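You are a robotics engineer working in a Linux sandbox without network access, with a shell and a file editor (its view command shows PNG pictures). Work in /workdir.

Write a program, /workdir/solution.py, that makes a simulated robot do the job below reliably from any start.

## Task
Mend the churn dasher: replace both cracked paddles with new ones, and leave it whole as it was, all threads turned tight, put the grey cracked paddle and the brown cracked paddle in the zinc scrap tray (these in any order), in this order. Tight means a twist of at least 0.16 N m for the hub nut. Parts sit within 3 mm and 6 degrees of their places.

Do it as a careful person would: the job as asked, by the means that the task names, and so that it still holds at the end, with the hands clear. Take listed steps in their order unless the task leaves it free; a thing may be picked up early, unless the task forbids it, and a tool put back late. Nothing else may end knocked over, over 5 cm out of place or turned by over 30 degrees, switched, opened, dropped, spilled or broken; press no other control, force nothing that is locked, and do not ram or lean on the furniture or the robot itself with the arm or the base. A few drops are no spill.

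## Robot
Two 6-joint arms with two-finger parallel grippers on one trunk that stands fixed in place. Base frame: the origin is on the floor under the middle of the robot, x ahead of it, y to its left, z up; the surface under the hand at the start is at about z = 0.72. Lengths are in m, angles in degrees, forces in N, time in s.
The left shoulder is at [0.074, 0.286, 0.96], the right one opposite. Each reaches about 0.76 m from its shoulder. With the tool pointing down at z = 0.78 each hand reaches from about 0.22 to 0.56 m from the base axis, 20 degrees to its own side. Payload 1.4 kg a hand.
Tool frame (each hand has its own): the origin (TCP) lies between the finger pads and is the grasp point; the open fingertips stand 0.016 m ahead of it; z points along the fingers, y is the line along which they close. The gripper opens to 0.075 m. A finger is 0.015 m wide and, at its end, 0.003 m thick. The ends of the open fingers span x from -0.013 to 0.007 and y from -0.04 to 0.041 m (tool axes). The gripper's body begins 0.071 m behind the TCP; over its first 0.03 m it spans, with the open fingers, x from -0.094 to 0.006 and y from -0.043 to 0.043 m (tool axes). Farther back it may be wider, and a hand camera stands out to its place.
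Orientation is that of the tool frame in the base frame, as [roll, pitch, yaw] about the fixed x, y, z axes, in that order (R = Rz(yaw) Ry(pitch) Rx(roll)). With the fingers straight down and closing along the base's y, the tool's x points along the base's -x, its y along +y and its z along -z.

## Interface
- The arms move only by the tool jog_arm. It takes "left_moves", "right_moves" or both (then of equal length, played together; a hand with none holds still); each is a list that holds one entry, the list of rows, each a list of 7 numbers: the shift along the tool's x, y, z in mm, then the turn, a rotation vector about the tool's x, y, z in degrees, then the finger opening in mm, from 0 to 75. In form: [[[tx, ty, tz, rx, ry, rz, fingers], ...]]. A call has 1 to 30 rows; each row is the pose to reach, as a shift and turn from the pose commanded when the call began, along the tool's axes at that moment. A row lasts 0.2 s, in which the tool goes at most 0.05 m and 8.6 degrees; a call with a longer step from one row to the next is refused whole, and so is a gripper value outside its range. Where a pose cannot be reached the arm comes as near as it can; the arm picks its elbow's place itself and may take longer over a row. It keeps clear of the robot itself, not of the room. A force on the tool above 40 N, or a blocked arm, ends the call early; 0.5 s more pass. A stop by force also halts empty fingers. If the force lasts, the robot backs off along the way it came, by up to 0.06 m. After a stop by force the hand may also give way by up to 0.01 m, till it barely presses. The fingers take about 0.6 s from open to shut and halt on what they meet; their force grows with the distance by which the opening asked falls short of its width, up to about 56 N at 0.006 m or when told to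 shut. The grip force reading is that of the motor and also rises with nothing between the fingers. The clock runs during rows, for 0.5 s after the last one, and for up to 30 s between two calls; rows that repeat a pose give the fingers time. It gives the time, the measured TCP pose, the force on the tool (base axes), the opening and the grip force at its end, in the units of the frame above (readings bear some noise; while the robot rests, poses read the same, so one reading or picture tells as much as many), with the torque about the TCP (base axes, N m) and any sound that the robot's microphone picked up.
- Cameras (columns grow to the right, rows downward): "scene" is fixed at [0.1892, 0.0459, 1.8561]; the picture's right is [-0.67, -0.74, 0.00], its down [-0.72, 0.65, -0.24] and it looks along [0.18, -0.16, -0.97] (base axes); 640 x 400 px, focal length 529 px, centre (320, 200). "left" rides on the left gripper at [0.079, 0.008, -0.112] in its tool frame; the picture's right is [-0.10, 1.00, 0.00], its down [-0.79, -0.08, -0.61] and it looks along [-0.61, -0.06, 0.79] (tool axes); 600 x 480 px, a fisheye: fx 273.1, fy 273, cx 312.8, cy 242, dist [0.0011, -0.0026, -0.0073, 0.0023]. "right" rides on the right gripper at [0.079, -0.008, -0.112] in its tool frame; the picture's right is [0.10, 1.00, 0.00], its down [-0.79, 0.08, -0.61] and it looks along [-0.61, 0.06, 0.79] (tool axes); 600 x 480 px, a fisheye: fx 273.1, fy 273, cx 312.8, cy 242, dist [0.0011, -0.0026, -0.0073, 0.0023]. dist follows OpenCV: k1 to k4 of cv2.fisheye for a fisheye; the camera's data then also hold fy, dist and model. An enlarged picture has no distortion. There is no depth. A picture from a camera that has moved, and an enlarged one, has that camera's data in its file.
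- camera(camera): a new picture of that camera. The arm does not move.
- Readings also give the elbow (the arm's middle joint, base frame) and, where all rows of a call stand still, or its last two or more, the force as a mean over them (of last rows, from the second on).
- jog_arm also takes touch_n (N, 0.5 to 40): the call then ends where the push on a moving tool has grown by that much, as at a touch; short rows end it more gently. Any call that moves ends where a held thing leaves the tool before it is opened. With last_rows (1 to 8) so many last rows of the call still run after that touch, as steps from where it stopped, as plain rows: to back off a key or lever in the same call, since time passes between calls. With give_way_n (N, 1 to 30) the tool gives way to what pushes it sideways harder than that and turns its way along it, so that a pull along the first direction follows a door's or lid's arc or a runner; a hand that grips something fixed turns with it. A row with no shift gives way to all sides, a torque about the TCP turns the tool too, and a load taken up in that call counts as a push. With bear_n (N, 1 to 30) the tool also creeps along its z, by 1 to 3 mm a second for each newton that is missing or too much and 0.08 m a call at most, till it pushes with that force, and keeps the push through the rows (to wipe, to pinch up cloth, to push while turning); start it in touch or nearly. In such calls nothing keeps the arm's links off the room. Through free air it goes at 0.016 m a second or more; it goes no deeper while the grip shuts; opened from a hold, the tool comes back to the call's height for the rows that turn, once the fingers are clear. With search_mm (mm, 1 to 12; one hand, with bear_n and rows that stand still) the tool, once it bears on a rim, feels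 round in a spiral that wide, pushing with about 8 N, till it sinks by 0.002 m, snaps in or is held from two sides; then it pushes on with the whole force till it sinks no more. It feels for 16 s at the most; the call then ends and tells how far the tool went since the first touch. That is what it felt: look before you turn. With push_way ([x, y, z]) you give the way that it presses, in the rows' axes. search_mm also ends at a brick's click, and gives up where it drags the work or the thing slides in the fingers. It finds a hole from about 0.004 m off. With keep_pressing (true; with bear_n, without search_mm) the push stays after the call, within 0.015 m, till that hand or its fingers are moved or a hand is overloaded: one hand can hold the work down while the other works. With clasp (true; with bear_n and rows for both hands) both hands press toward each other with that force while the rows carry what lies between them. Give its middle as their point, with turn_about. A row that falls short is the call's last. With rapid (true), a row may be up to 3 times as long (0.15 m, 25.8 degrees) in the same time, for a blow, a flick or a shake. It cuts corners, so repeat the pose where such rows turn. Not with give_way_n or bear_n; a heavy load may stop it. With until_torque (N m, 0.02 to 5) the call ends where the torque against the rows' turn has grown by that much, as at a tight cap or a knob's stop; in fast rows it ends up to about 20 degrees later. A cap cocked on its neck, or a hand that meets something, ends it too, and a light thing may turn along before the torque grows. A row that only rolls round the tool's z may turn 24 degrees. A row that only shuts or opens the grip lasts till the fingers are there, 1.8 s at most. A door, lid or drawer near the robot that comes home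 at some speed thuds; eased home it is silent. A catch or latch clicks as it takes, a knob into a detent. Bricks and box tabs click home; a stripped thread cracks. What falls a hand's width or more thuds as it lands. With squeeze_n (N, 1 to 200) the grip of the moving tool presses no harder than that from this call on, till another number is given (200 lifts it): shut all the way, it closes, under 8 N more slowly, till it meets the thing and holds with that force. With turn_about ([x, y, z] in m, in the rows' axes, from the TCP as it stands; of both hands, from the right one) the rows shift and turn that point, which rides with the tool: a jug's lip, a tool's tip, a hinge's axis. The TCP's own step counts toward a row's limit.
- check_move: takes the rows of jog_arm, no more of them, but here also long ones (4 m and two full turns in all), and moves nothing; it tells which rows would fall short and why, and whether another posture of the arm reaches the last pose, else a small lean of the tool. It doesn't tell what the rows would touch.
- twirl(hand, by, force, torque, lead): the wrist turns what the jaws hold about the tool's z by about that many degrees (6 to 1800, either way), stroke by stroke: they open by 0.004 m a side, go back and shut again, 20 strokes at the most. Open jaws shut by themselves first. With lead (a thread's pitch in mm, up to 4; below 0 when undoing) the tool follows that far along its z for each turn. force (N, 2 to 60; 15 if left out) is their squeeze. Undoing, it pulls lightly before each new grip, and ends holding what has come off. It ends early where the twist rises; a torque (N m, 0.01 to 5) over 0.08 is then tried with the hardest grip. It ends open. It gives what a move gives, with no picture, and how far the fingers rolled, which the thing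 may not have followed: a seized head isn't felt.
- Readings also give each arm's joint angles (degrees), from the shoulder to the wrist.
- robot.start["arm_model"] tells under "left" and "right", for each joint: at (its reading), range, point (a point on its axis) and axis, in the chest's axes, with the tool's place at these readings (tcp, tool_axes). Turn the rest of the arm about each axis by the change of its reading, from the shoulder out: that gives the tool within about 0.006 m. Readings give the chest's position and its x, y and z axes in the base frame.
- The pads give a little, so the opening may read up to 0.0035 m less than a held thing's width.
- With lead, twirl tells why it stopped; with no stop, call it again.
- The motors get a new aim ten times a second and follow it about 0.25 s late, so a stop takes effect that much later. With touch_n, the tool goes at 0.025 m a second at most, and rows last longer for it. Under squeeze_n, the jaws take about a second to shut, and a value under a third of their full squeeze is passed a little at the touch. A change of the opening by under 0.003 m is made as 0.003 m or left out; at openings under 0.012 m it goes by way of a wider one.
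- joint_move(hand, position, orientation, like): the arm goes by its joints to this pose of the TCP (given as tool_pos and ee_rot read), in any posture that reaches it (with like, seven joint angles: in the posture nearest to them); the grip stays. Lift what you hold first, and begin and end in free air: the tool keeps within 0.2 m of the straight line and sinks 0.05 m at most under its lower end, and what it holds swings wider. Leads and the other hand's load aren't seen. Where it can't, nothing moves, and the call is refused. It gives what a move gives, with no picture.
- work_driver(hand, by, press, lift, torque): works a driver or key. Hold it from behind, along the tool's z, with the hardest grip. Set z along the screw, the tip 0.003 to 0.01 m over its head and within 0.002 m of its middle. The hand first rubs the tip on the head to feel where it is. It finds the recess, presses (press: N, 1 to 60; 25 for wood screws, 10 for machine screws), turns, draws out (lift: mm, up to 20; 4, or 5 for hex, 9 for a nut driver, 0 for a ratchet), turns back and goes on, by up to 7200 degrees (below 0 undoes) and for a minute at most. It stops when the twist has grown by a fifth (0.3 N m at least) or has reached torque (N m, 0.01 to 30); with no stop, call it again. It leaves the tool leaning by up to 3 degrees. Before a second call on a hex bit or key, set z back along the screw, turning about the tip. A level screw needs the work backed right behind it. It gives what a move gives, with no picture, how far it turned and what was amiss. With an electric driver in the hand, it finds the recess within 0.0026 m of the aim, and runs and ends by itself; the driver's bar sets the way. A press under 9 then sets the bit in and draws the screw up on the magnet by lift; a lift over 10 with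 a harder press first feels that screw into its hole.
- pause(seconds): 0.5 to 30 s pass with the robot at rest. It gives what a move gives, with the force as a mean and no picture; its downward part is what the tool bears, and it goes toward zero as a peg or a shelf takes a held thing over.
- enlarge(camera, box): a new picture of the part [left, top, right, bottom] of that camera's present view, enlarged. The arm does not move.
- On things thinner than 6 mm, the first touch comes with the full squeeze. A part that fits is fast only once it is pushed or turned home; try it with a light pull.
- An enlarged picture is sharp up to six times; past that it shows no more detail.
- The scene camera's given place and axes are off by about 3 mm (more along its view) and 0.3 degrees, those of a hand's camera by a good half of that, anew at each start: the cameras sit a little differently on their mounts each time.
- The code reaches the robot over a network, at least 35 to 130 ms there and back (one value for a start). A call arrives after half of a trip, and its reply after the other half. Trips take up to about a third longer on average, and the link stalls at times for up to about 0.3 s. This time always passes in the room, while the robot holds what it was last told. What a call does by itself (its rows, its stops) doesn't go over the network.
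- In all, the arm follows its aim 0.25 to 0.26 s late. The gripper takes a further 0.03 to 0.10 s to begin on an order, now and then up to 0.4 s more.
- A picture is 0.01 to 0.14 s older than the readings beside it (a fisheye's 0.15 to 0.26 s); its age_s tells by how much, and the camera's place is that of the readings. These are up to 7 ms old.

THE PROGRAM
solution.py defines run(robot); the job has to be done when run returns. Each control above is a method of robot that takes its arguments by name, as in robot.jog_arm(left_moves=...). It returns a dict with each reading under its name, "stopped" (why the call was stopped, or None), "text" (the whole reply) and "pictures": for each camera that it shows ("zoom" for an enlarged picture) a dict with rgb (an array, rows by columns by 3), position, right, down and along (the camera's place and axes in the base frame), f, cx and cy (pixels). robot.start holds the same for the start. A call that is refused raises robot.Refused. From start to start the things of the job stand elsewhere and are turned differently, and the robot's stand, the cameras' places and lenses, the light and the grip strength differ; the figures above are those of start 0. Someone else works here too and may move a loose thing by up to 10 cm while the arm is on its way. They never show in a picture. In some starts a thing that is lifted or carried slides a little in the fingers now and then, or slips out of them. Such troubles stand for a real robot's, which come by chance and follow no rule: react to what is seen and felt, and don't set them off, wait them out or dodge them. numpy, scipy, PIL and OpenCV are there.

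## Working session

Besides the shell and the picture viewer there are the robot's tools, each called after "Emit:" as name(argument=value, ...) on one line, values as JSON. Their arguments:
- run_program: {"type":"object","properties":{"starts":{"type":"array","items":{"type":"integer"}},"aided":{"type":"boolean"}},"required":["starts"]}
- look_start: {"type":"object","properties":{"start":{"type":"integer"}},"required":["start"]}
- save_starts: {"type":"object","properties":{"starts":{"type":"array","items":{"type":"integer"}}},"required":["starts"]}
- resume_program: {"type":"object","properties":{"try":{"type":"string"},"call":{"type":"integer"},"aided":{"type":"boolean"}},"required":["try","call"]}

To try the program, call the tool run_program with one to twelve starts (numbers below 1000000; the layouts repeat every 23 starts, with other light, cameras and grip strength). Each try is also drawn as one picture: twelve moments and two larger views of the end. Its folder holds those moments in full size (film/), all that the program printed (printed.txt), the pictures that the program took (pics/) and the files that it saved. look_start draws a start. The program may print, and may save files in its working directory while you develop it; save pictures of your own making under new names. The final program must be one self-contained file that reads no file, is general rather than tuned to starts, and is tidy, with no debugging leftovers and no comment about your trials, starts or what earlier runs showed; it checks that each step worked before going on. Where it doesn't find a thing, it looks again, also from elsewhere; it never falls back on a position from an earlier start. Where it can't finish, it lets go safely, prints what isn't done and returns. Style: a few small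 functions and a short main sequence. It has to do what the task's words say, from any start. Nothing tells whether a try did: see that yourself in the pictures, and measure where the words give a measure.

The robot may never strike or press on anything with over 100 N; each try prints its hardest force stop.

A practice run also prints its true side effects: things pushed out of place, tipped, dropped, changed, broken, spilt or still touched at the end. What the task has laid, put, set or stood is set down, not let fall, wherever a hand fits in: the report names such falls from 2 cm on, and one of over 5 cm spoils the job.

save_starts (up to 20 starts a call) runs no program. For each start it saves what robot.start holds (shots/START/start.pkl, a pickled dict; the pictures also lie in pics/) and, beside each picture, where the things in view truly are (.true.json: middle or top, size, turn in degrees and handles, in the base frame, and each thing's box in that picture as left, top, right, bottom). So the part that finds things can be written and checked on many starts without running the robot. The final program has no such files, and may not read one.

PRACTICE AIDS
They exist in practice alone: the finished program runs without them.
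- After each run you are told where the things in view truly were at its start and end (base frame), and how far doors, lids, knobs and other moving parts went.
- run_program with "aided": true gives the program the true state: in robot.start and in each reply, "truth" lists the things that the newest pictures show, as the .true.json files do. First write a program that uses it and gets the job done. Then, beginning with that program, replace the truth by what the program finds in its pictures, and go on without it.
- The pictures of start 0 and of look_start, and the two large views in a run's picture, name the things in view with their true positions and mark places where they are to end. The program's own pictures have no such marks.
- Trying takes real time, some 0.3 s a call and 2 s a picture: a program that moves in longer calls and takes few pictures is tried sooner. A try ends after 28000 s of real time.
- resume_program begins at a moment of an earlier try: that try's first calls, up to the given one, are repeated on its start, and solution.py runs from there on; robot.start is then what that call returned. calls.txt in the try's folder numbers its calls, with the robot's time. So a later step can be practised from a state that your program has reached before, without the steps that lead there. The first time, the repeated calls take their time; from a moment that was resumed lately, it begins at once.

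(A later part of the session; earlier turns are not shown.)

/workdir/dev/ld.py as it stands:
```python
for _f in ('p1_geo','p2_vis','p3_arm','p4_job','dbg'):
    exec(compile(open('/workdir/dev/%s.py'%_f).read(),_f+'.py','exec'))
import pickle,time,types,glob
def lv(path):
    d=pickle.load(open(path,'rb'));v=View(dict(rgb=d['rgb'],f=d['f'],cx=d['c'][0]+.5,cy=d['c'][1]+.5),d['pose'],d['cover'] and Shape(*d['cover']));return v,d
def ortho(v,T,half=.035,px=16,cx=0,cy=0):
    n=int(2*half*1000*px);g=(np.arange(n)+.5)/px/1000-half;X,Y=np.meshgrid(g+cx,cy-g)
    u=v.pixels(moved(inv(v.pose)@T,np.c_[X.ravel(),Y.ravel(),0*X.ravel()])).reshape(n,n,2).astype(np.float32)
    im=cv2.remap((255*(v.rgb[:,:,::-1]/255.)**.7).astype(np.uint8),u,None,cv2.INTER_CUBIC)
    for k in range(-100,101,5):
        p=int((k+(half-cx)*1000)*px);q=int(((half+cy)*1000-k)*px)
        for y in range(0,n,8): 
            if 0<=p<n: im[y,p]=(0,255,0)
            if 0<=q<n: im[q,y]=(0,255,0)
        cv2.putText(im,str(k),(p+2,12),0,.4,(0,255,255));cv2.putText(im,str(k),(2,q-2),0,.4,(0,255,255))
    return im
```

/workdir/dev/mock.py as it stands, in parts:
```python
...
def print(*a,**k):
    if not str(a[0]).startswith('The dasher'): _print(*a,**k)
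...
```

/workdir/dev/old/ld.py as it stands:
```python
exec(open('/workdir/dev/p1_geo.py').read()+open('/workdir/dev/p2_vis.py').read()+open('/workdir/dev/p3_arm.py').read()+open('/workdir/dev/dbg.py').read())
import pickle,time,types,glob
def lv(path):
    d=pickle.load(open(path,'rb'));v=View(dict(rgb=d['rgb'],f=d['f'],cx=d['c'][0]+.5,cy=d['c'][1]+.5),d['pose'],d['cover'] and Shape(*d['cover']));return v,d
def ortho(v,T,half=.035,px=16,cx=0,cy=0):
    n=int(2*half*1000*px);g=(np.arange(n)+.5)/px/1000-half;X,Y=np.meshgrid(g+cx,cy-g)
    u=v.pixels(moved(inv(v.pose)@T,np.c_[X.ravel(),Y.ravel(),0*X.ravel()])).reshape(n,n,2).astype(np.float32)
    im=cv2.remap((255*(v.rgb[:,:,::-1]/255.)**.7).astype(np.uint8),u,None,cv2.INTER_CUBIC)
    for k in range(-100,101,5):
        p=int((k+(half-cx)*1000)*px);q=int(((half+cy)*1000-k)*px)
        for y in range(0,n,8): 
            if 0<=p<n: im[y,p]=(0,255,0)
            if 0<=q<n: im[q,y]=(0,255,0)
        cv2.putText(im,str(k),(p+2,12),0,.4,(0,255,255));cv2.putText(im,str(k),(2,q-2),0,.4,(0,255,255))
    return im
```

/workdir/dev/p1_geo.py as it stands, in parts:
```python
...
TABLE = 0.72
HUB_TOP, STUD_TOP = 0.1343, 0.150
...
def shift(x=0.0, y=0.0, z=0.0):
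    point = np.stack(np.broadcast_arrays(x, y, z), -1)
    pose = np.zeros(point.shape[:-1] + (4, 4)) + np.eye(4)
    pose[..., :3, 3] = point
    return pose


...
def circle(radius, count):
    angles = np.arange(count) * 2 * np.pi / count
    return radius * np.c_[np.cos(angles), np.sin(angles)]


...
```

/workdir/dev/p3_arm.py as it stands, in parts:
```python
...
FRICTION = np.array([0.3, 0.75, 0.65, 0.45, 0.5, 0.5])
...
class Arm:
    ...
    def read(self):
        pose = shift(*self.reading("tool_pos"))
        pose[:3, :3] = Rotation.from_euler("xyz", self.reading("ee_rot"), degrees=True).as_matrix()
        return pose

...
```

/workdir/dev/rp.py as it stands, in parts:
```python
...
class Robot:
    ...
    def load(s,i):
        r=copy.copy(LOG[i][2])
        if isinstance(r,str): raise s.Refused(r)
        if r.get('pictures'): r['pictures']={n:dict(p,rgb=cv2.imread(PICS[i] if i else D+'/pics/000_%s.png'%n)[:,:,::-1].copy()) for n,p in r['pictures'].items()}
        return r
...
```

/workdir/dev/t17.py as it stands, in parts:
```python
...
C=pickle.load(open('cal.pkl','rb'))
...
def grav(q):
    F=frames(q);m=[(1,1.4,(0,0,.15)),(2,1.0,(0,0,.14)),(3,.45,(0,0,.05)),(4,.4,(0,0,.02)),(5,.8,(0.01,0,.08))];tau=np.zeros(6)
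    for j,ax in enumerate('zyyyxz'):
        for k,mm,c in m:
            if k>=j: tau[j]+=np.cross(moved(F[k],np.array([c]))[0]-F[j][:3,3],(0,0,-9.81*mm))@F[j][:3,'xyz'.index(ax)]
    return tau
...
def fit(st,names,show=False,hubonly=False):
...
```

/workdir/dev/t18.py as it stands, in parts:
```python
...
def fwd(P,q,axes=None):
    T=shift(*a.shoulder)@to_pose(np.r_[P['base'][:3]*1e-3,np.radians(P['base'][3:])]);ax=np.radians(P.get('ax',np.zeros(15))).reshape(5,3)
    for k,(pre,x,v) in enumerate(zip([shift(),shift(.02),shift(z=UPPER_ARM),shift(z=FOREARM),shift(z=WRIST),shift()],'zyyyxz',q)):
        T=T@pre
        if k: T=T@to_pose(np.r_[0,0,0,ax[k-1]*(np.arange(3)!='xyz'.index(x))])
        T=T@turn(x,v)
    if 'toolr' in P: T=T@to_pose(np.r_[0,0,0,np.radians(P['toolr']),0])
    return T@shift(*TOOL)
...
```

View /workdir/v/lag.png

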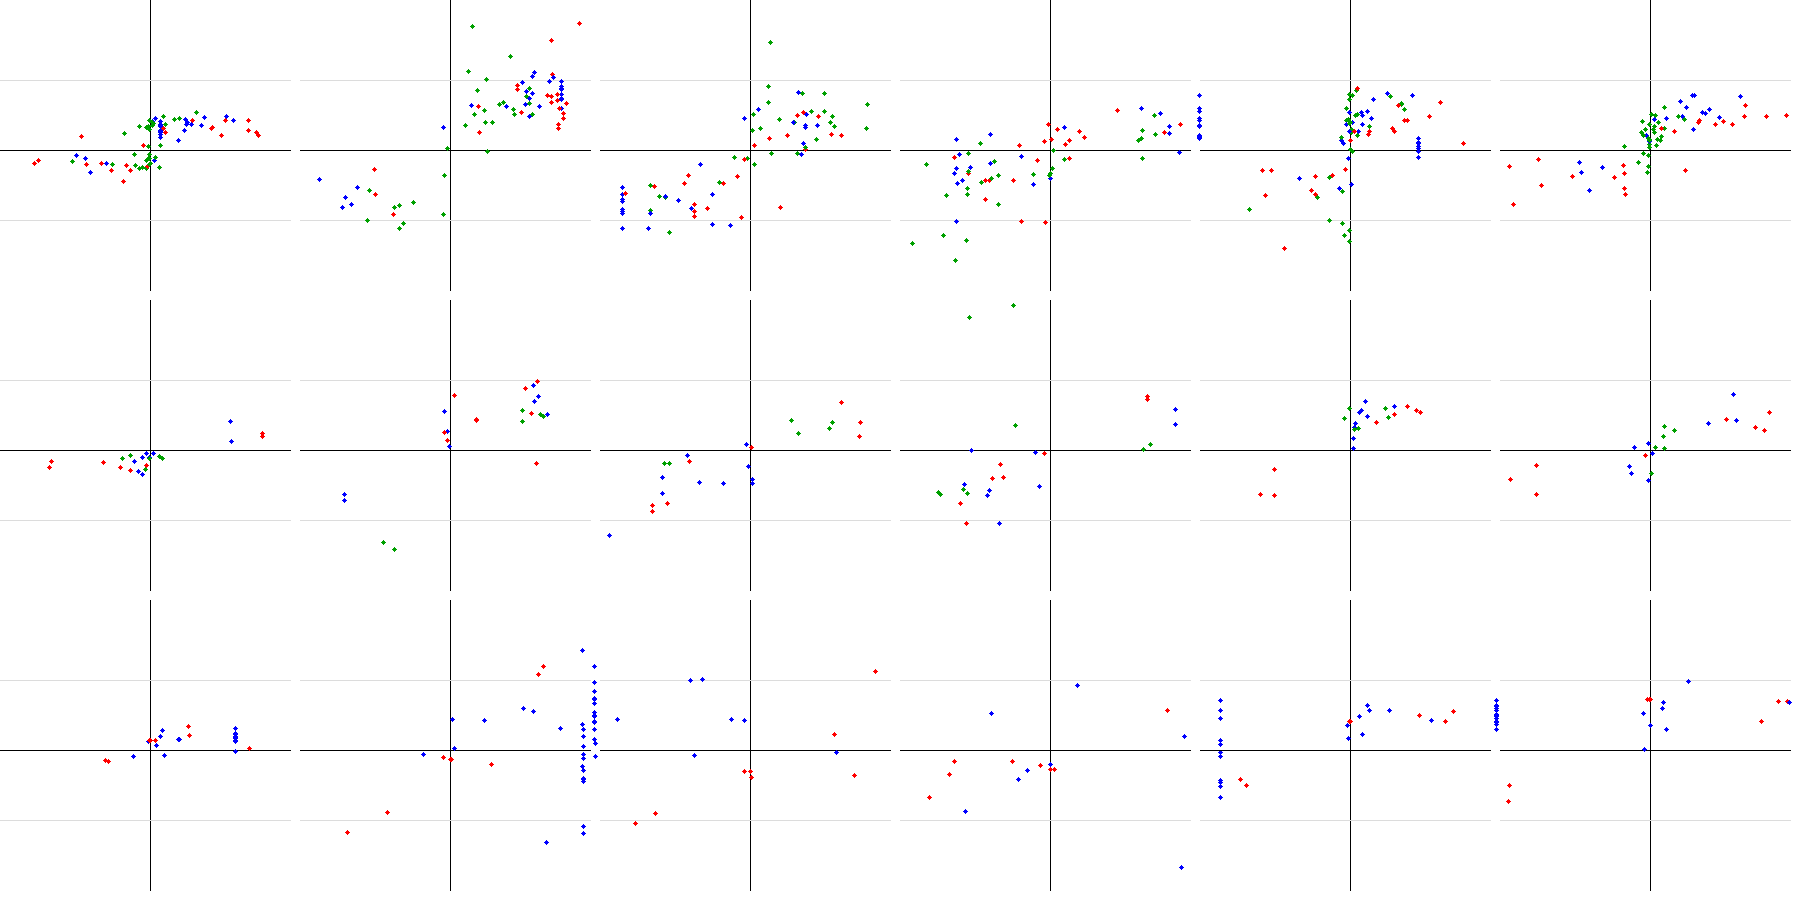

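```bash
cd /workdir/dev; cat > t19.py <<'E'
from t17 import *
im=np.full((1000,1800,3),255,np.uint8)
XR=[(-10,75),(-14,1),(-6,0),(-2,1),(-1,1),(-.12,.12)]
for j in range(6):
    x0,y0=600*(j%3),500*(j//3)+250
    for v in (-1.5,-1,-.5,0,.5,1,1.5): cv2.line(im,(x0,int(y0-v*130)),(x0+590,int(y0-v*130)),(0,0,0) if v==0 else (210,210,210))
    cv2.putText(im,'j%d %s'%(j+1,XR[j]),(x0+5,y0-225),0,.6,(0,0,0))
G=[]
for st,col in zip(C,[(0,0,255),(0,160,0),(255,0,0),(0,0,0)]):
    for h in C[st]['hist']:
        q=h.get('q2',h['q1']);g=grav(q);lag=h['cmd'][-1]-q;mv=q-h['q0'];G.append(g)
        last=h['cmd'][-1]-h['cmd'][max(0,len(h['cmd'])-3)]
        for j in range(6):
            if abs(mv[j])<.15: continue
            big=h['rapid'];d=np.sign(last[j] if big else mv[j]);x=[q[1],-g[1],-g[2],g[3],g[4],g[5]][j];lo,hi=XR[j]
            p=(int(600*(j%3)+590*(x-lo)/(hi-lo)),int(500*(j//3)+250-130*lag[j]))
            if d>0: cv2.circle(im,p,4,col,1 if big else -1)
            else: cv2.drawMarker(im,p,col,cv2.MARKER_CROSS if big else cv2.MARKER_TILTED_CROSS,8,1 if big else 2)
cv2.imwrite('../v/lag.png',im);print(np.min(G,0),np.max(G,0))
for st in (19,):
  for h in C[st]['hist']:
    if not h['rapid']: print(st,h['q0'][1:4].round(0),'lag0',(h['cmd'][0]-h['q0']).round(2),'dcmd',(h['cmd'][-1]-h['cmd'][0]).round(2),'dq',(h['q1']-h['q0']).round(2),'lag',(h['cmd'][-1]-h['q1']).round(2))
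E
python3 t19.py | cut -c1-250 | tail -36
```

```text
[ 0.    4.49  4.31 -0.56 -0.46 -0.03] [ 0.   14.69  6.7   1.45  0.5   0.03]
19 [36. 78. 63.] lag0 [ 0.24  0.63 -0.4  -0.59 -0.62 -0.46] dcmd [-0.86  2.23 -0.96 -1.2  -0.14 -0.34] dq [-0.34  1.95 -0.56 -1.6   0.02 -0.27] lag [-0.28  0.91 -0.8  -0.19 -0.78 -0.53]
19 [38. 78. 61.] lag0 [-0.28  0.91 -0.8  -0.19 -0.78 -0.53] dcmd [ 0.16  0.16 -0.15  1.04 -0.13 -0.03] dq [ 0.01  0.49 -0.6   1.01 -0.36 -0.39] lag [-0.14  0.57 -0.35 -0.16 -0.54 -0.17]
19 [39. 77. 62.] lag0 [-0.14  0.57 -0.35 -0.16 -0.54 -0.17] dcmd [ 0.04 -1.66  1.45 -0.9   1.25  1.03] dq [ 0.1  -0.16  0.29 -0.47  0.19  0.41] lag [-0.2  -0.93  0.81 -0.59  0.52  0.45]
19 [39. 44. 85.] lag0 [ 0.16  0.86 -0.9  -0.1   0.44  0.45] dcmd [-1.38  1.27 -3.19  2.77 -1.24 -1.77] dq [-0.71  1.26 -3.25  2.08 -0.51 -0.67] lag [-0.5   0.86 -0.84  0.59 -0.29 -0.65]
19 [40. 41. 87.] lag0 [-0.5   0.86 -0.84  0.59 -0.29 -0.65] dcmd [-0.15  0.    0.56  0.14  1.   -0.15] dq [-0.37  0.25 -0.08  0.69  0.39 -0.35] lag [-0.28  0.62 -0.19  0.03  0.31 -0.45]
19 [41. 41. 88.] lag0 [-0.28  0.62 -0.19  0.03  0.31 -0.45] dcmd [ 0.75 -1.61  0.99 -1.04 -1.    1.15] dq [ 0.3   0.   -0.06 -0.22 -0.39  0.28] lag [ 0.17 -1.    0.85 -0.78 -0.3   0.42]
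19 [17. 80. 66.] lag0 [-0.23 -0.69  0.37 -0.39 -0.29  0.58] dcmd [-0.53 -1.34  3.78 -2.46  0.97 -1.65] dq [-0.49 -1.27  3.59 -2.18  0.43 -0.66] lag [-0.28 -0.76  0.57 -0.67  0.25 -0.41]
19 [15. 83. 64.] lag0 [-0.28 -0.76  0.57 -0.67  0.25 -0.41] dcmd [ 0.21 -0.01 -0.74 -0.22 -1.    0.79] dq [ 0.09 -0.18 -0.04 -0.54 -0.47  0.07] lag [-0.16 -0.59 -0.13 -0.36 -0.28  0.31]
19 [15. 83. 63.] lag0 [-0.16 -0.59 -0.13 -0.36 -0.28  0.31] dcmd [-0.21  1.51 -0.36  1.12  1.    0.19] dq [-0.01  0.11  0.03  0.15  0.57  0.27] lag [-0.36  0.81 -0.52  0.62  0.15  0.23]
19 [38. 53. 80.] lag0 [-0.21  0.88 -0.99  0.49 -0.19 -0.42] dcmd [-0.55 -3.06  3.32 -1.45  0.91 -0.4 ] dq [-0.61 -0.93  1.91 -0.71  0.27 -0.5 ] lag [-0.14 -1.25  0.42 -0.25  0.45 -0.31]
19 [37. 55. 79.] lag0 [-0.14 -1.25  0.42 -0.25  0.45 -0.31] dcmd [ 0.6  -0.37 -1.3   0.9  -0.44  1.  ] dq [ 0.33 -0.7  -0.1   0.41 -0.07  0.57] lag [ 0.13 -0.92 -0.77  0.24  0.08  0.12]
19 [36. 54. 80.] lag0 [ 0.13 -0.92 -0.77  0.24  0.08  0.12] dcmd [-0.6   1.81 -0.12 -0.9   0.16 -1.  ] dq [-0.3   0.01 -0.28 -0.24  0.05 -0.59] lag [-0.17  0.88 -0.62 -0.42  0.18 -0.29]
19 [ -4. 105.  54.] lag0 [-0.11 -0.53  0.54 -0.48 -0.28 -0.38] dcmd [-1.63 -1.4   1.8  -0.09 -0.68 -1.52] dq [-1.48 -1.4   1.97 -0.13 -0.59 -1.37] lag [-0.26 -0.54  0.37 -0.44 -0.36 -0.53]
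19 [ -5. 107.  53.] lag0 [-0.26 -0.54  0.37 -0.44 -0.36 -0.53] dcmd [ 0.4   1.5  -1.3   0.34  1.   -0.03] dq [-0.07  0.45 -0.29  0.07  0.27 -0.33] lag [ 0.21  0.51 -0.64 -0.17  0.37 -0.22]
19 [ -4. 107.  54.] lag0 [ 0.21  0.51 -0.64 -0.17  0.37 -0.22] dcmd [ 0.2  -1.5   0.13 -0.28 -1.    1.03] dq [ 0.38 -0.3  -0.05 -0.07  0.02  0.35] lag [ 0.03 -0.69 -0.46 -0.38 -0.65  0.46]
19 [ 3. 95. 73.] lag0 [ 0.4  -0.8  -0.59  0.34  0.54 -0.29] dcmd [-1.08 -1.83  5.63 -3.43 -1.3  -0.32] dq [-0.37 -1.94  4.58 -2.63 -0.34 -0.22] lag [-0.31 -0.68  0.45 -0.46 -0.42 -0.39]
19 [  1. 100.  70.] lag0 [-0.31 -0.68  0.45 -0.46 -0.42 -0.39] dcmd [-0.01  1.02 -1.3  -0.01  0.73  0.98] dq [-0.18  0.09 -0.03 -0.18  0.27  0.39] lag [-0.13  0.25 -0.82 -0.29  0.05  0.19]
19 [  1. 100.  70.] lag0 [-0.13  0.25 -0.82 -0.29  0.05  0.19] dcmd [ 0.61  0.2  -0.17  0.91 -0.73 -0.98] dq [ 0.23  0.02 -0.43  0.54 -0.39 -0.53] lag [ 0.25  0.43 -0.55  0.08 -0.3  -0.26]
19 [17. 88. 71.] lag0 [ 0.31  0.67 -0.65  0.58  0.66 -0.19] dcmd [-2.07 -2.98  0.54  0.42  0.04 -1.85] dq [-1.7  -1.79  0.04  0.5   0.17 -2.09] lag [-0.07 -0.52 -0.15  0.5   0.54  0.05]
19 [15. 88. 72.] lag0 [-0.07 -0.52 -0.15  0.5   0.54  0.05] dcmd [ 0.6   1.5   0.14 -0.65 -1.14  1.  ] dq [ 0.31  0.25  0.06 -0.12 -0.29  0.35] lag [ 0.23  0.73 -0.07 -0.03 -0.32  0.7 ]
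19 [15. 88. 71.] lag0 [ 0.23  0.73 -0.07 -0.03 -0.32  0.7 ] dcmd [-0.6  -0.21 -0.4   0.39  0.98  0.2 ] dq [-0.25  0.04 -0.12  0.17  0.3   0.51] lag [-0.12  0.47 -0.35  0.18  0.36  0.4 ]
19 [64. 35. 50.] lag0 [ 0.26  1.33 -1.56  0.25  0.61 -0.53] dcmd [-0.91 -0.18  4.49 -2.8  -1.31 -0.39] dq [-0.36  0.18  2.97 -2.44 -0.63 -0.54] lag [-0.29  0.97 -0.04 -0.11 -0.07 -0.37]
19 [64. 38. 47.] lag0 [-0.29  0.97 -0.04 -0.11 -0.07 -0.37] dcmd [ 0.1  -1.42 -1.3   0.9   1.    1.03] dq [-0.06 -0.29  0.33 -0.12  0.4   0.37] lag [-0.13 -0.16 -1.66  0.91  0.53  0.28]
19 [64. 38. 47.] lag0 [-0.13 -0.16 -1.66  0.91  0.53  0.28] dcmd [ 0.5   1.04 -0.33  0.22  0.03 -1.  ] dq [ 0.26  0.07 -0.79  0.77 -0.03 -0.61] lag [ 0.11  0.81 -1.2   0.37  0.6  -0.11]
19 [59. 33. 42.] lag0 [-0.25 -0.93 -0.69  0.09 -0.58 -0.55] dcmd [ 1.39 -2.04  6.4  -3.92  1.59  1.56] dq [ 0.67 -2.01  5.81 -3.68  1.03  0.57] lag [ 0.46 -0.96 -0.1  -0.15 -0.03  0.44]
19 [57. 39. 38.] lag0 [ 0.46 -0.96 -0.1  -0.15 -0.03  0.44] dcmd [ 0.15 -0.03 -1.3   0.9  -1.   -0.52] dq [ 0.34 -0.05 -0.6   0.84 -0.51 -0.09] lag [ 0.27 -0.94 -0.8  -0.09 -0.51  0.01]
19 [57. 38. 39.] lag0 [ 0.27 -0.94 -0.8  -0.09 -0.51  0.01] dcmd [-0.75  0.17 -0.15 -0.9  -0.01  0.29] dq [-0.31 -0.05 -0.34 -0.95 -0.39  0.04] lag [-0.17 -0.72 -0.61 -0.04 -0.13  0.26]
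19 [68. 27. 70.] lag0 [-0.23  0.72 -0.2   0.06 -0.63  0.55] dcmd [ 1.44 -3.3   4.79 -2.88  0.68  0.91] dq [ 0.62 -0.68  3.93 -2.15  0.09  1.15] lag [ 0.58 -1.9   0.65 -0.68 -0.04  0.31]
19 [67. 31. 68.] lag0 [ 0.58 -1.9   0.65 -0.68 -0.04  0.31] dcmd [ 0.15 -0.37  0.   -0.22 -0.13 -1.05] dq [ 0.39 -0.64  0.12 -0.01  0.03 -0.55] lag [ 0.34 -1.63  0.53 -0.89 -0.2  -0.19]
19 [67. 31. 68.] lag0 [ 0.34 -1.63  0.53 -0.89 -0.2  -0.19] dcmd [-0.75 -0.   -1.06 -0.   -0.34  1.  ] dq [-0.28 -0.56  0.43 -0.94 -0.03  0.66] lag [-0.13 -1.08 -0.96  0.05 -0.51  0.15]
```

View /workdir/v/lag.png

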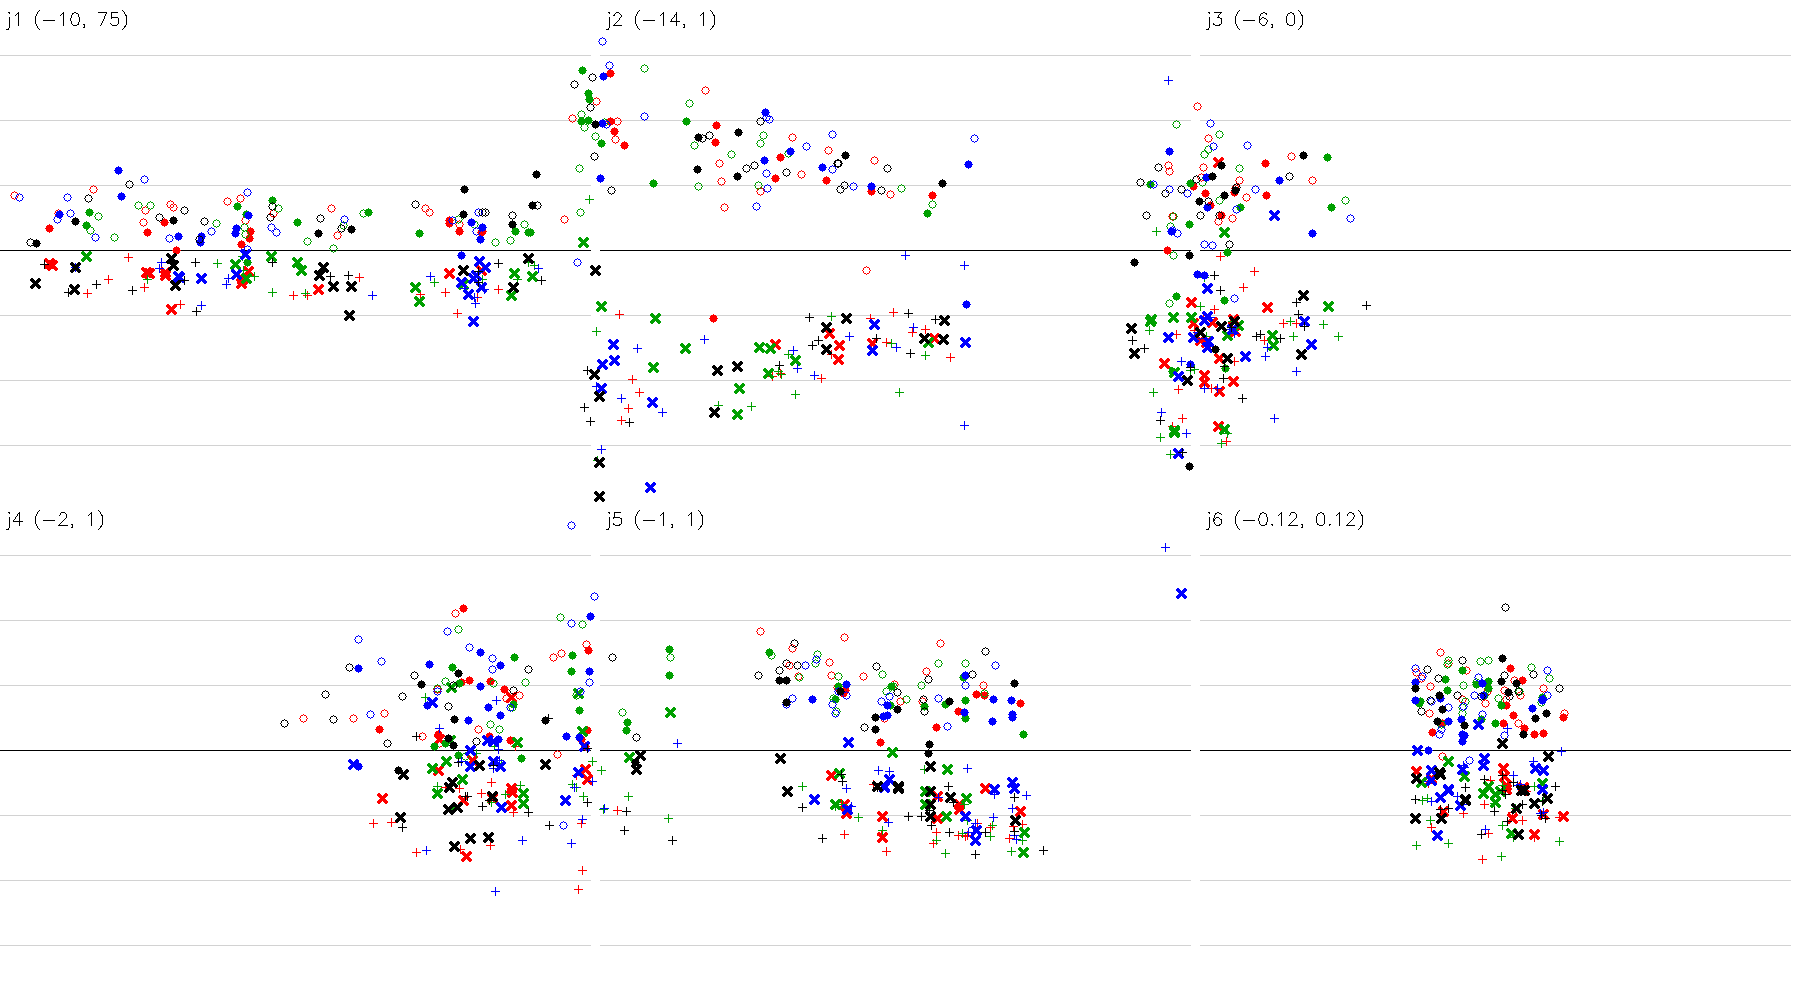

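```bash
cd /workdir/dev; cat > t20.py <<'E'
from t17 import *
H=[h for st in C for h in C[st]['hist'] if not h['rapid']]
l0=np.array([h['cmd'][0]-h['q0'] for h in H]);dc=np.array([h['cmd'][-1]-h['cmd'][0] for h in H]);dq=np.array([h['q1']-h['q0'] for h in H]);q=np.array([h['q0'] for h in H])
near=q[:,2]>40
for j in range(6):
    def res(p,mode):
        F=p[1]+(p[2]*np.sin(np.radians(q[:,1])) if j==1 else 0*p[2]);g=p[0]
        free=l0[:,j]+g/(1+g)*dc[:,j]
        lo,hi=-F,F
        if mode: lo=-F+p[3]*np.minimum(l0[:,j]+F,0);hi=F+p[3]*np.maximum(l0[:,j]-F,0)
        lag=np.clip(free,lo,hi);return (dc[:,j]-(lag-l0[:,j])-dq[:,j])[near]
    for mode in (0,1):
        r=min((least_squares(lambda p:np.r_[res(p,mode),.01*p],[g0,FRICTION[j],0,.5],loss='soft_l1',f_scale=.2) for g0 in (1,2,5)),key=lambda r:r.cost);print(j+1,mode,r.x,'rms %.2f'%res(r.x,mode).std(),'now %.2f'%res([8,FRICTION[j],0,1],1).std())
print('big moves')
for j in range(6):
    X=[(h['cmd'][-1]-h.get('q2',h['q1']))[j]*np.sign((h['cmd'][-1]-h['cmd'][-2])[j]) for st in C for h in C[st]['hist'] if h['rapid'] and abs((h['cmd'][-1]-h['cmd'][-2])[j])>.3 and h['q1'][2]>40];print(j+1,np.mean(X).round(2),np.std(X).round(2))
E
python3 t20.py
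```

```text
1 0 [1.32 0.25 0.   0.  ] rms 0.10 now 0.14
1 1 [1.36 0.23 0.   0.47] rms 0.09 now 0.14
2 0 [13.9   0.59  0.54  0.  ] rms 0.16 now 0.22
2 1 [17.37  0.6   0.46  0.23] rms 0.16 now 0.22
3 0 [5.93 0.64 0.   0.  ] rms 0.32 now 0.36
3 1 [8.27 0.59 0.   0.41] rms 0.30 now 0.36
4 0 [0.8  0.41 0.   0.  ] rms 0.27 now 0.35
4 1 [0.8  0.37 0.   0.21] rms 0.27 now 0.35
5 0 [2.02 0.5  0.   0.  ] rms 0.15 now 0.18
5 1 [7.74 0.34 0.   0.61] rms 0.12 now 0.18
6 0 [1.68 0.37 0.   0.  ] rms 0.15 now 0.22
6 1 [1.64 0.34 0.   0.33] rms 0.15 now 0.22
big moves
1 0.24 0.12
2 0.79 0.3
3 0.63 0.34
4 0.42 0.28
5 0.53 0.17
6 0.43 0.2
```

```bash
cd /workdir/dev; cat > t21.py <<'E'
import sys;sys.argv=['x']
exec(open('t18.py').read())
for st,hub in ((11,(.555,-.28)),(3,(.455,-.23))):
    P,E,S=fit(st,['off','mount','base','back','gsign'])
    J=pickle.load(open('/workdir/runs/011_start%d/jog.pkl'%st,'rb'))
    def show(q):
        T=fwd(P,q+P['off']+P['gsign']*np.tanh(grav(q)/.1));p=(T@shift(z=.007))[:3,3]-(*hub,TABLE+HUB_TOP);e=Rotation.from_matrix(T[:3,:3]).as_euler('xyz',degrees=True)
        return '%s %s'%((p*1e3).round(1),np.array([e[0]%360-180,e[1],e[2]]).round(1))
    for j in J:
        if 18<=j['i']<=(36 if st==11 else 24): print(j['i'],j['who'][:2],'act',show(j['q1']),'cmd',show(j['cmd'][-1]),'q',j['q1'].round(0),'maxstep',abs(np.diff(j['cmd'],axis=0)).max(0).round(0))
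E
python3 t21.py
```

```text
11 base+back+gsign hub [0.42 0.49 0.46 0.31 0.32 0.15] rest [0.64 0.65 0.61 0.18 0.29 0.15] cost 59
      off[-0.62  1.22 -0.63 -3.46 -2.32 -3.38] mount[ 1.59 -2.07 -0.    0.28  0.02 -0.04] base[-18.25  -0.17   2.06   0.    -0.9   -0.02] back[-0.16  0.01  0.01 -0.01 -0.1   0.01] gsign[ 0.    0.03 -0.02 -0.09  0.22 -0.26]
18 ['push', 'move'] act [-1.1  1.7 33.5] [  -0.4   30.8 -178. ] cmd [-0.5  2.8 27.5] [  -0.2   30.7 -178.5] q [ 3. 36. 66. 51.  2.  4.] maxstep [0. 1. 0. 1. 0. 0.]
19 ['follow', 'stroke'] act [-0.4  2.7 30.8] [ -1.4  29.8 111.2] cmd [ 1.1  3.  25.7] [ -1.2  30.4 111.2] q [ 8. 53. 35. 87. 31. 77.] maxstep [ 2. 10. 19. 21. 12. 26.]
20 ['push', 'move'] act [ 1.4  2.8 19.3] [ -0.4  29.9 111.9] cmd [ 1.9  1.6 15.2] [  0.2  30.3 112.1] q [ 8. 55. 34. 87. 31. 77.] maxstep [0. 2. 1. 0. 0. 0.]
21 ['stroke', 'unscrew'] act [-7.3 -1.4 11.5] [  -2.5   27.8 -109.8] cmd [ 0.2  0.  23.1] [  -0.3   29.9 -108.1] q [ -2.  56.  34.  88. -25. -69.] maxstep [ 2. 11. 19. 21. 13. 27.]
22 ['follow', 'stroke'] act [ 4.1  1.4 21.7] [ -1.1  30.2 111.8] cmd [ 1.9  1.6 15.7] [  0.2  30.3 112.1] q [ 8. 55. 34. 86. 31. 76.] maxstep [ 2. 10. 19. 21. 13. 26.]
23 ['stroke', 'unscrew'] act [-1.6  0.3 18.2] [  -0.7   29.  -108.7] cmd [ 0.2  0.  23.6] [  -0.3   29.9 -108.1] q [ -2.  55.  34.  87. -26. -69.] maxstep [ 2. 11. 19. 21. 13. 27.]
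24 ['follow', 'stroke'] act [-1.1  1.  18.4] [  0.6  30.  112.4] cmd [ 1.9  1.6 16.1] [  0.2  30.3 112.1] q [ 8. 55. 33. 87. 31. 77.] maxstep [ 2. 10. 19. 21. 13. 26.]
25 ['stroke', 'unscrew'] act [-7.2  0.4 13.4] [  -2.1   28.4 -109.2] cmd [ 0.2  0.  24.1] [  -0.3   29.9 -108.1] q [ -2.  55.  35.  88. -26. -69.] maxstep [ 2. 11. 19. 21. 13. 27.]
26 ['follow', 'stroke'] act [-0.8  1.4 20.8] [  0.3  29.8 112.4] cmd [ 1.9  1.6 16.6] [  0.2  30.3 112.1] q [ 8. 55. 34. 87. 31. 77.] maxstep [ 2. 10. 19. 21. 13. 26.]
27 ['stroke', 'unscrew'] act [-9.   2.1 10.5] [  -3.2   28.4 -109.4] cmd [ 0.2  0.  24.6] [  -0.3   29.9 -108.1] q [ -2.  56.  33.  89. -26. -69.] maxstep [ 2. 11. 20. 21. 13. 27.]
28 ['follow', 'stroke'] act [ 0.6  1.1 20.4] [  0.   29.8 112.4] cmd [ 1.9  1.6 17.1] [  0.2  30.3 112.1] q [ 8. 55. 34. 87. 31. 76.] maxstep [ 2. 10. 19. 21. 13. 26.]
29 ['stroke', 'unscrew'] act [-7.2  5.  17.9] [  -2.4   29.3 -109.4] cmd [ 0.2  0.  25.1] [  -0.3   29.9 -108.1] q [ -2.  55.  34.  88. -27. -69.] maxstep [ 2. 11. 20. 21. 13. 27.]
30 ['follow', 'stroke'] act [-1.2  0.5 21.8] [  0.1  29.9 112.2] cmd [ 1.9  1.6 17.6] [  0.2  30.3 112.1] q [ 8. 55. 34. 87. 31. 77.] maxstep [ 2. 10. 19. 21. 13. 26.]
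31 ['stroke', 'unscrew'] act [-5.8  4.3 21.7] [  -1.9   29.3 -109. ] cmd [ 0.2  0.  25.5] [  -0.3   29.9 -108.1] q [ -2.  55.  33.  89. -26. -69.] maxstep [ 2. 11. 20. 21. 13. 27.]
32 ['follow', 'stroke'] act [ 0.1  3.3 13.8] [  -0.8   29.4 -114.7] cmd [ 1.9  1.6 18.1] [  0.2  30.3 112.1] q [ -2.  52.  40.  80. -25. -62.] maxstep [ 2. 10. 19. 21. 13. 26.]
33 ['push', 'move'] act [ 3.   1.6 27.7] [ -0.9  29.6 112.2] cmd [ 0.5  1.4 23.2] [ -0.1  29.7 112.1] q [ 8. 55. 32. 87. 31. 76.] maxstep [1. 3. 6. 6. 3. 7.]
34 ['stroke', 'unscrew'] act [-9.8  4.1 15.7] [  -3.2   28.4 -109.2] cmd [ 0.2  0.  26. ] [  -0.3   29.9 -108.1] q [ -2.  56.  32.  90. -26. -69.] maxstep [ 2. 10. 20. 21. 13. 26.]
35 ['follow', 'stroke'] act [-1.   0.4 25.5] [ -0.1  29.3 112.7] cmd [ 0.5  1.4 23.7] [ -0.1  29.7 112.1] q [ 8. 54. 34. 87. 31. 76.] maxstep [ 2. 10. 19. 21. 13. 26.]
36 ['stroke', 'unscrew'] act [-9.1  5.7 23.5] [  -3.5   28.9 -109.6] cmd [ 0.2  0.  26.5] [  -0.3   29.9 -108.1] q [ -2.  56.  30.  92. -26. -69.] maxstep [ 2. 10. 20. 21. 13. 26.]
3 base+back+gsign hub [0.53 0.55 0.42 0.22 0.25 0.36] rest [0.29 0.67 0.49 0.15 0.24 0.71] cost 61
      off[-0.03  1.09  0.36  2.31 -0.62 -1.12] mount[2.41 0.95 2.58 0.14 0.09 0.  ] base[11.42 -0.54 -1.2  -0.27 -1.22 -0.  ] back[-0.22 -0.06 -0.06 -0.05 -0.14 -0.1 ] gsign[-0.    0.03  0.01  0.21  0.24 -0.32]
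18 ['push', 'move'] act [ 3.6 -1.2 31.1] [   0.5   19.2 -157.2] cmd [ 2.4 -3.2 24.8] [   0.5   18.4 -158.2] q [ 10.  21.  86.  52.  -4. -11.] maxstep [0. 1. 1. 2. 0. 0.]
19 ['follow', 'stroke'] act [ 3.  -4.3 25.3] [-0.9 17.7 84.9] cmd [ 4.3 -2.3 23.7] [-0.8 17.9 84.7] q [ 11.  30.  72.  79.  18. 108.] maxstep [ 1.  3.  5.  9.  7. 24.]
20 ['push', 'move'] act [ 3.4  0.1 20.1] [-0.2 17.9 85.5] cmd [ 4.3  3.1 18.7] [-0.  17.9 85.4] q [ 12.  31.  72.  79.  18. 108.] maxstep [1. 1. 1. 0. 0. 0.]
21 ['stroke', 'unscrew'] act [-1.   1.2 21.3] [ -0.5  18.  -64.5] cmd [ 4.1  0.4 23.5] [  0.4  17.9 -64.2] q [   9.   31.   72.   80.  -17. -106.] maxstep [ 1.  4.  5.  9.  7. 25.]
22 ['follow', 'stroke'] act [ 2.6  0.8 21.1] [-0.2 17.8 85.5] cmd [ 4.3  3.1 19.4] [-0.  17.9 85.4] q [ 12.  31.  72.  79.  17. 108.] maxstep [ 1.  3.  5.  9.  7. 24.]
23 ['stroke', 'unscrew'] act [ 0.2 -0.8 22. ] [ -0.4  17.6 -64.7] cmd [ 4.1  0.4 24.2] [  0.4  17.9 -64.2] q [   9.   31.   72.   80.  -17. -106.] maxstep [ 1.  4.  5.  9.  7. 25.]
24 ['follow', 'stroke'] act [ 2.8  1.  22. ] [-0.3 17.7 85.4] cmd [ 4.3  3.1 20.2] [-0.  17.9 85.4] q [ 12.  31.  72.  80.  17. 108.] maxstep [ 1.  3.  5.  9.  7. 24.]
```

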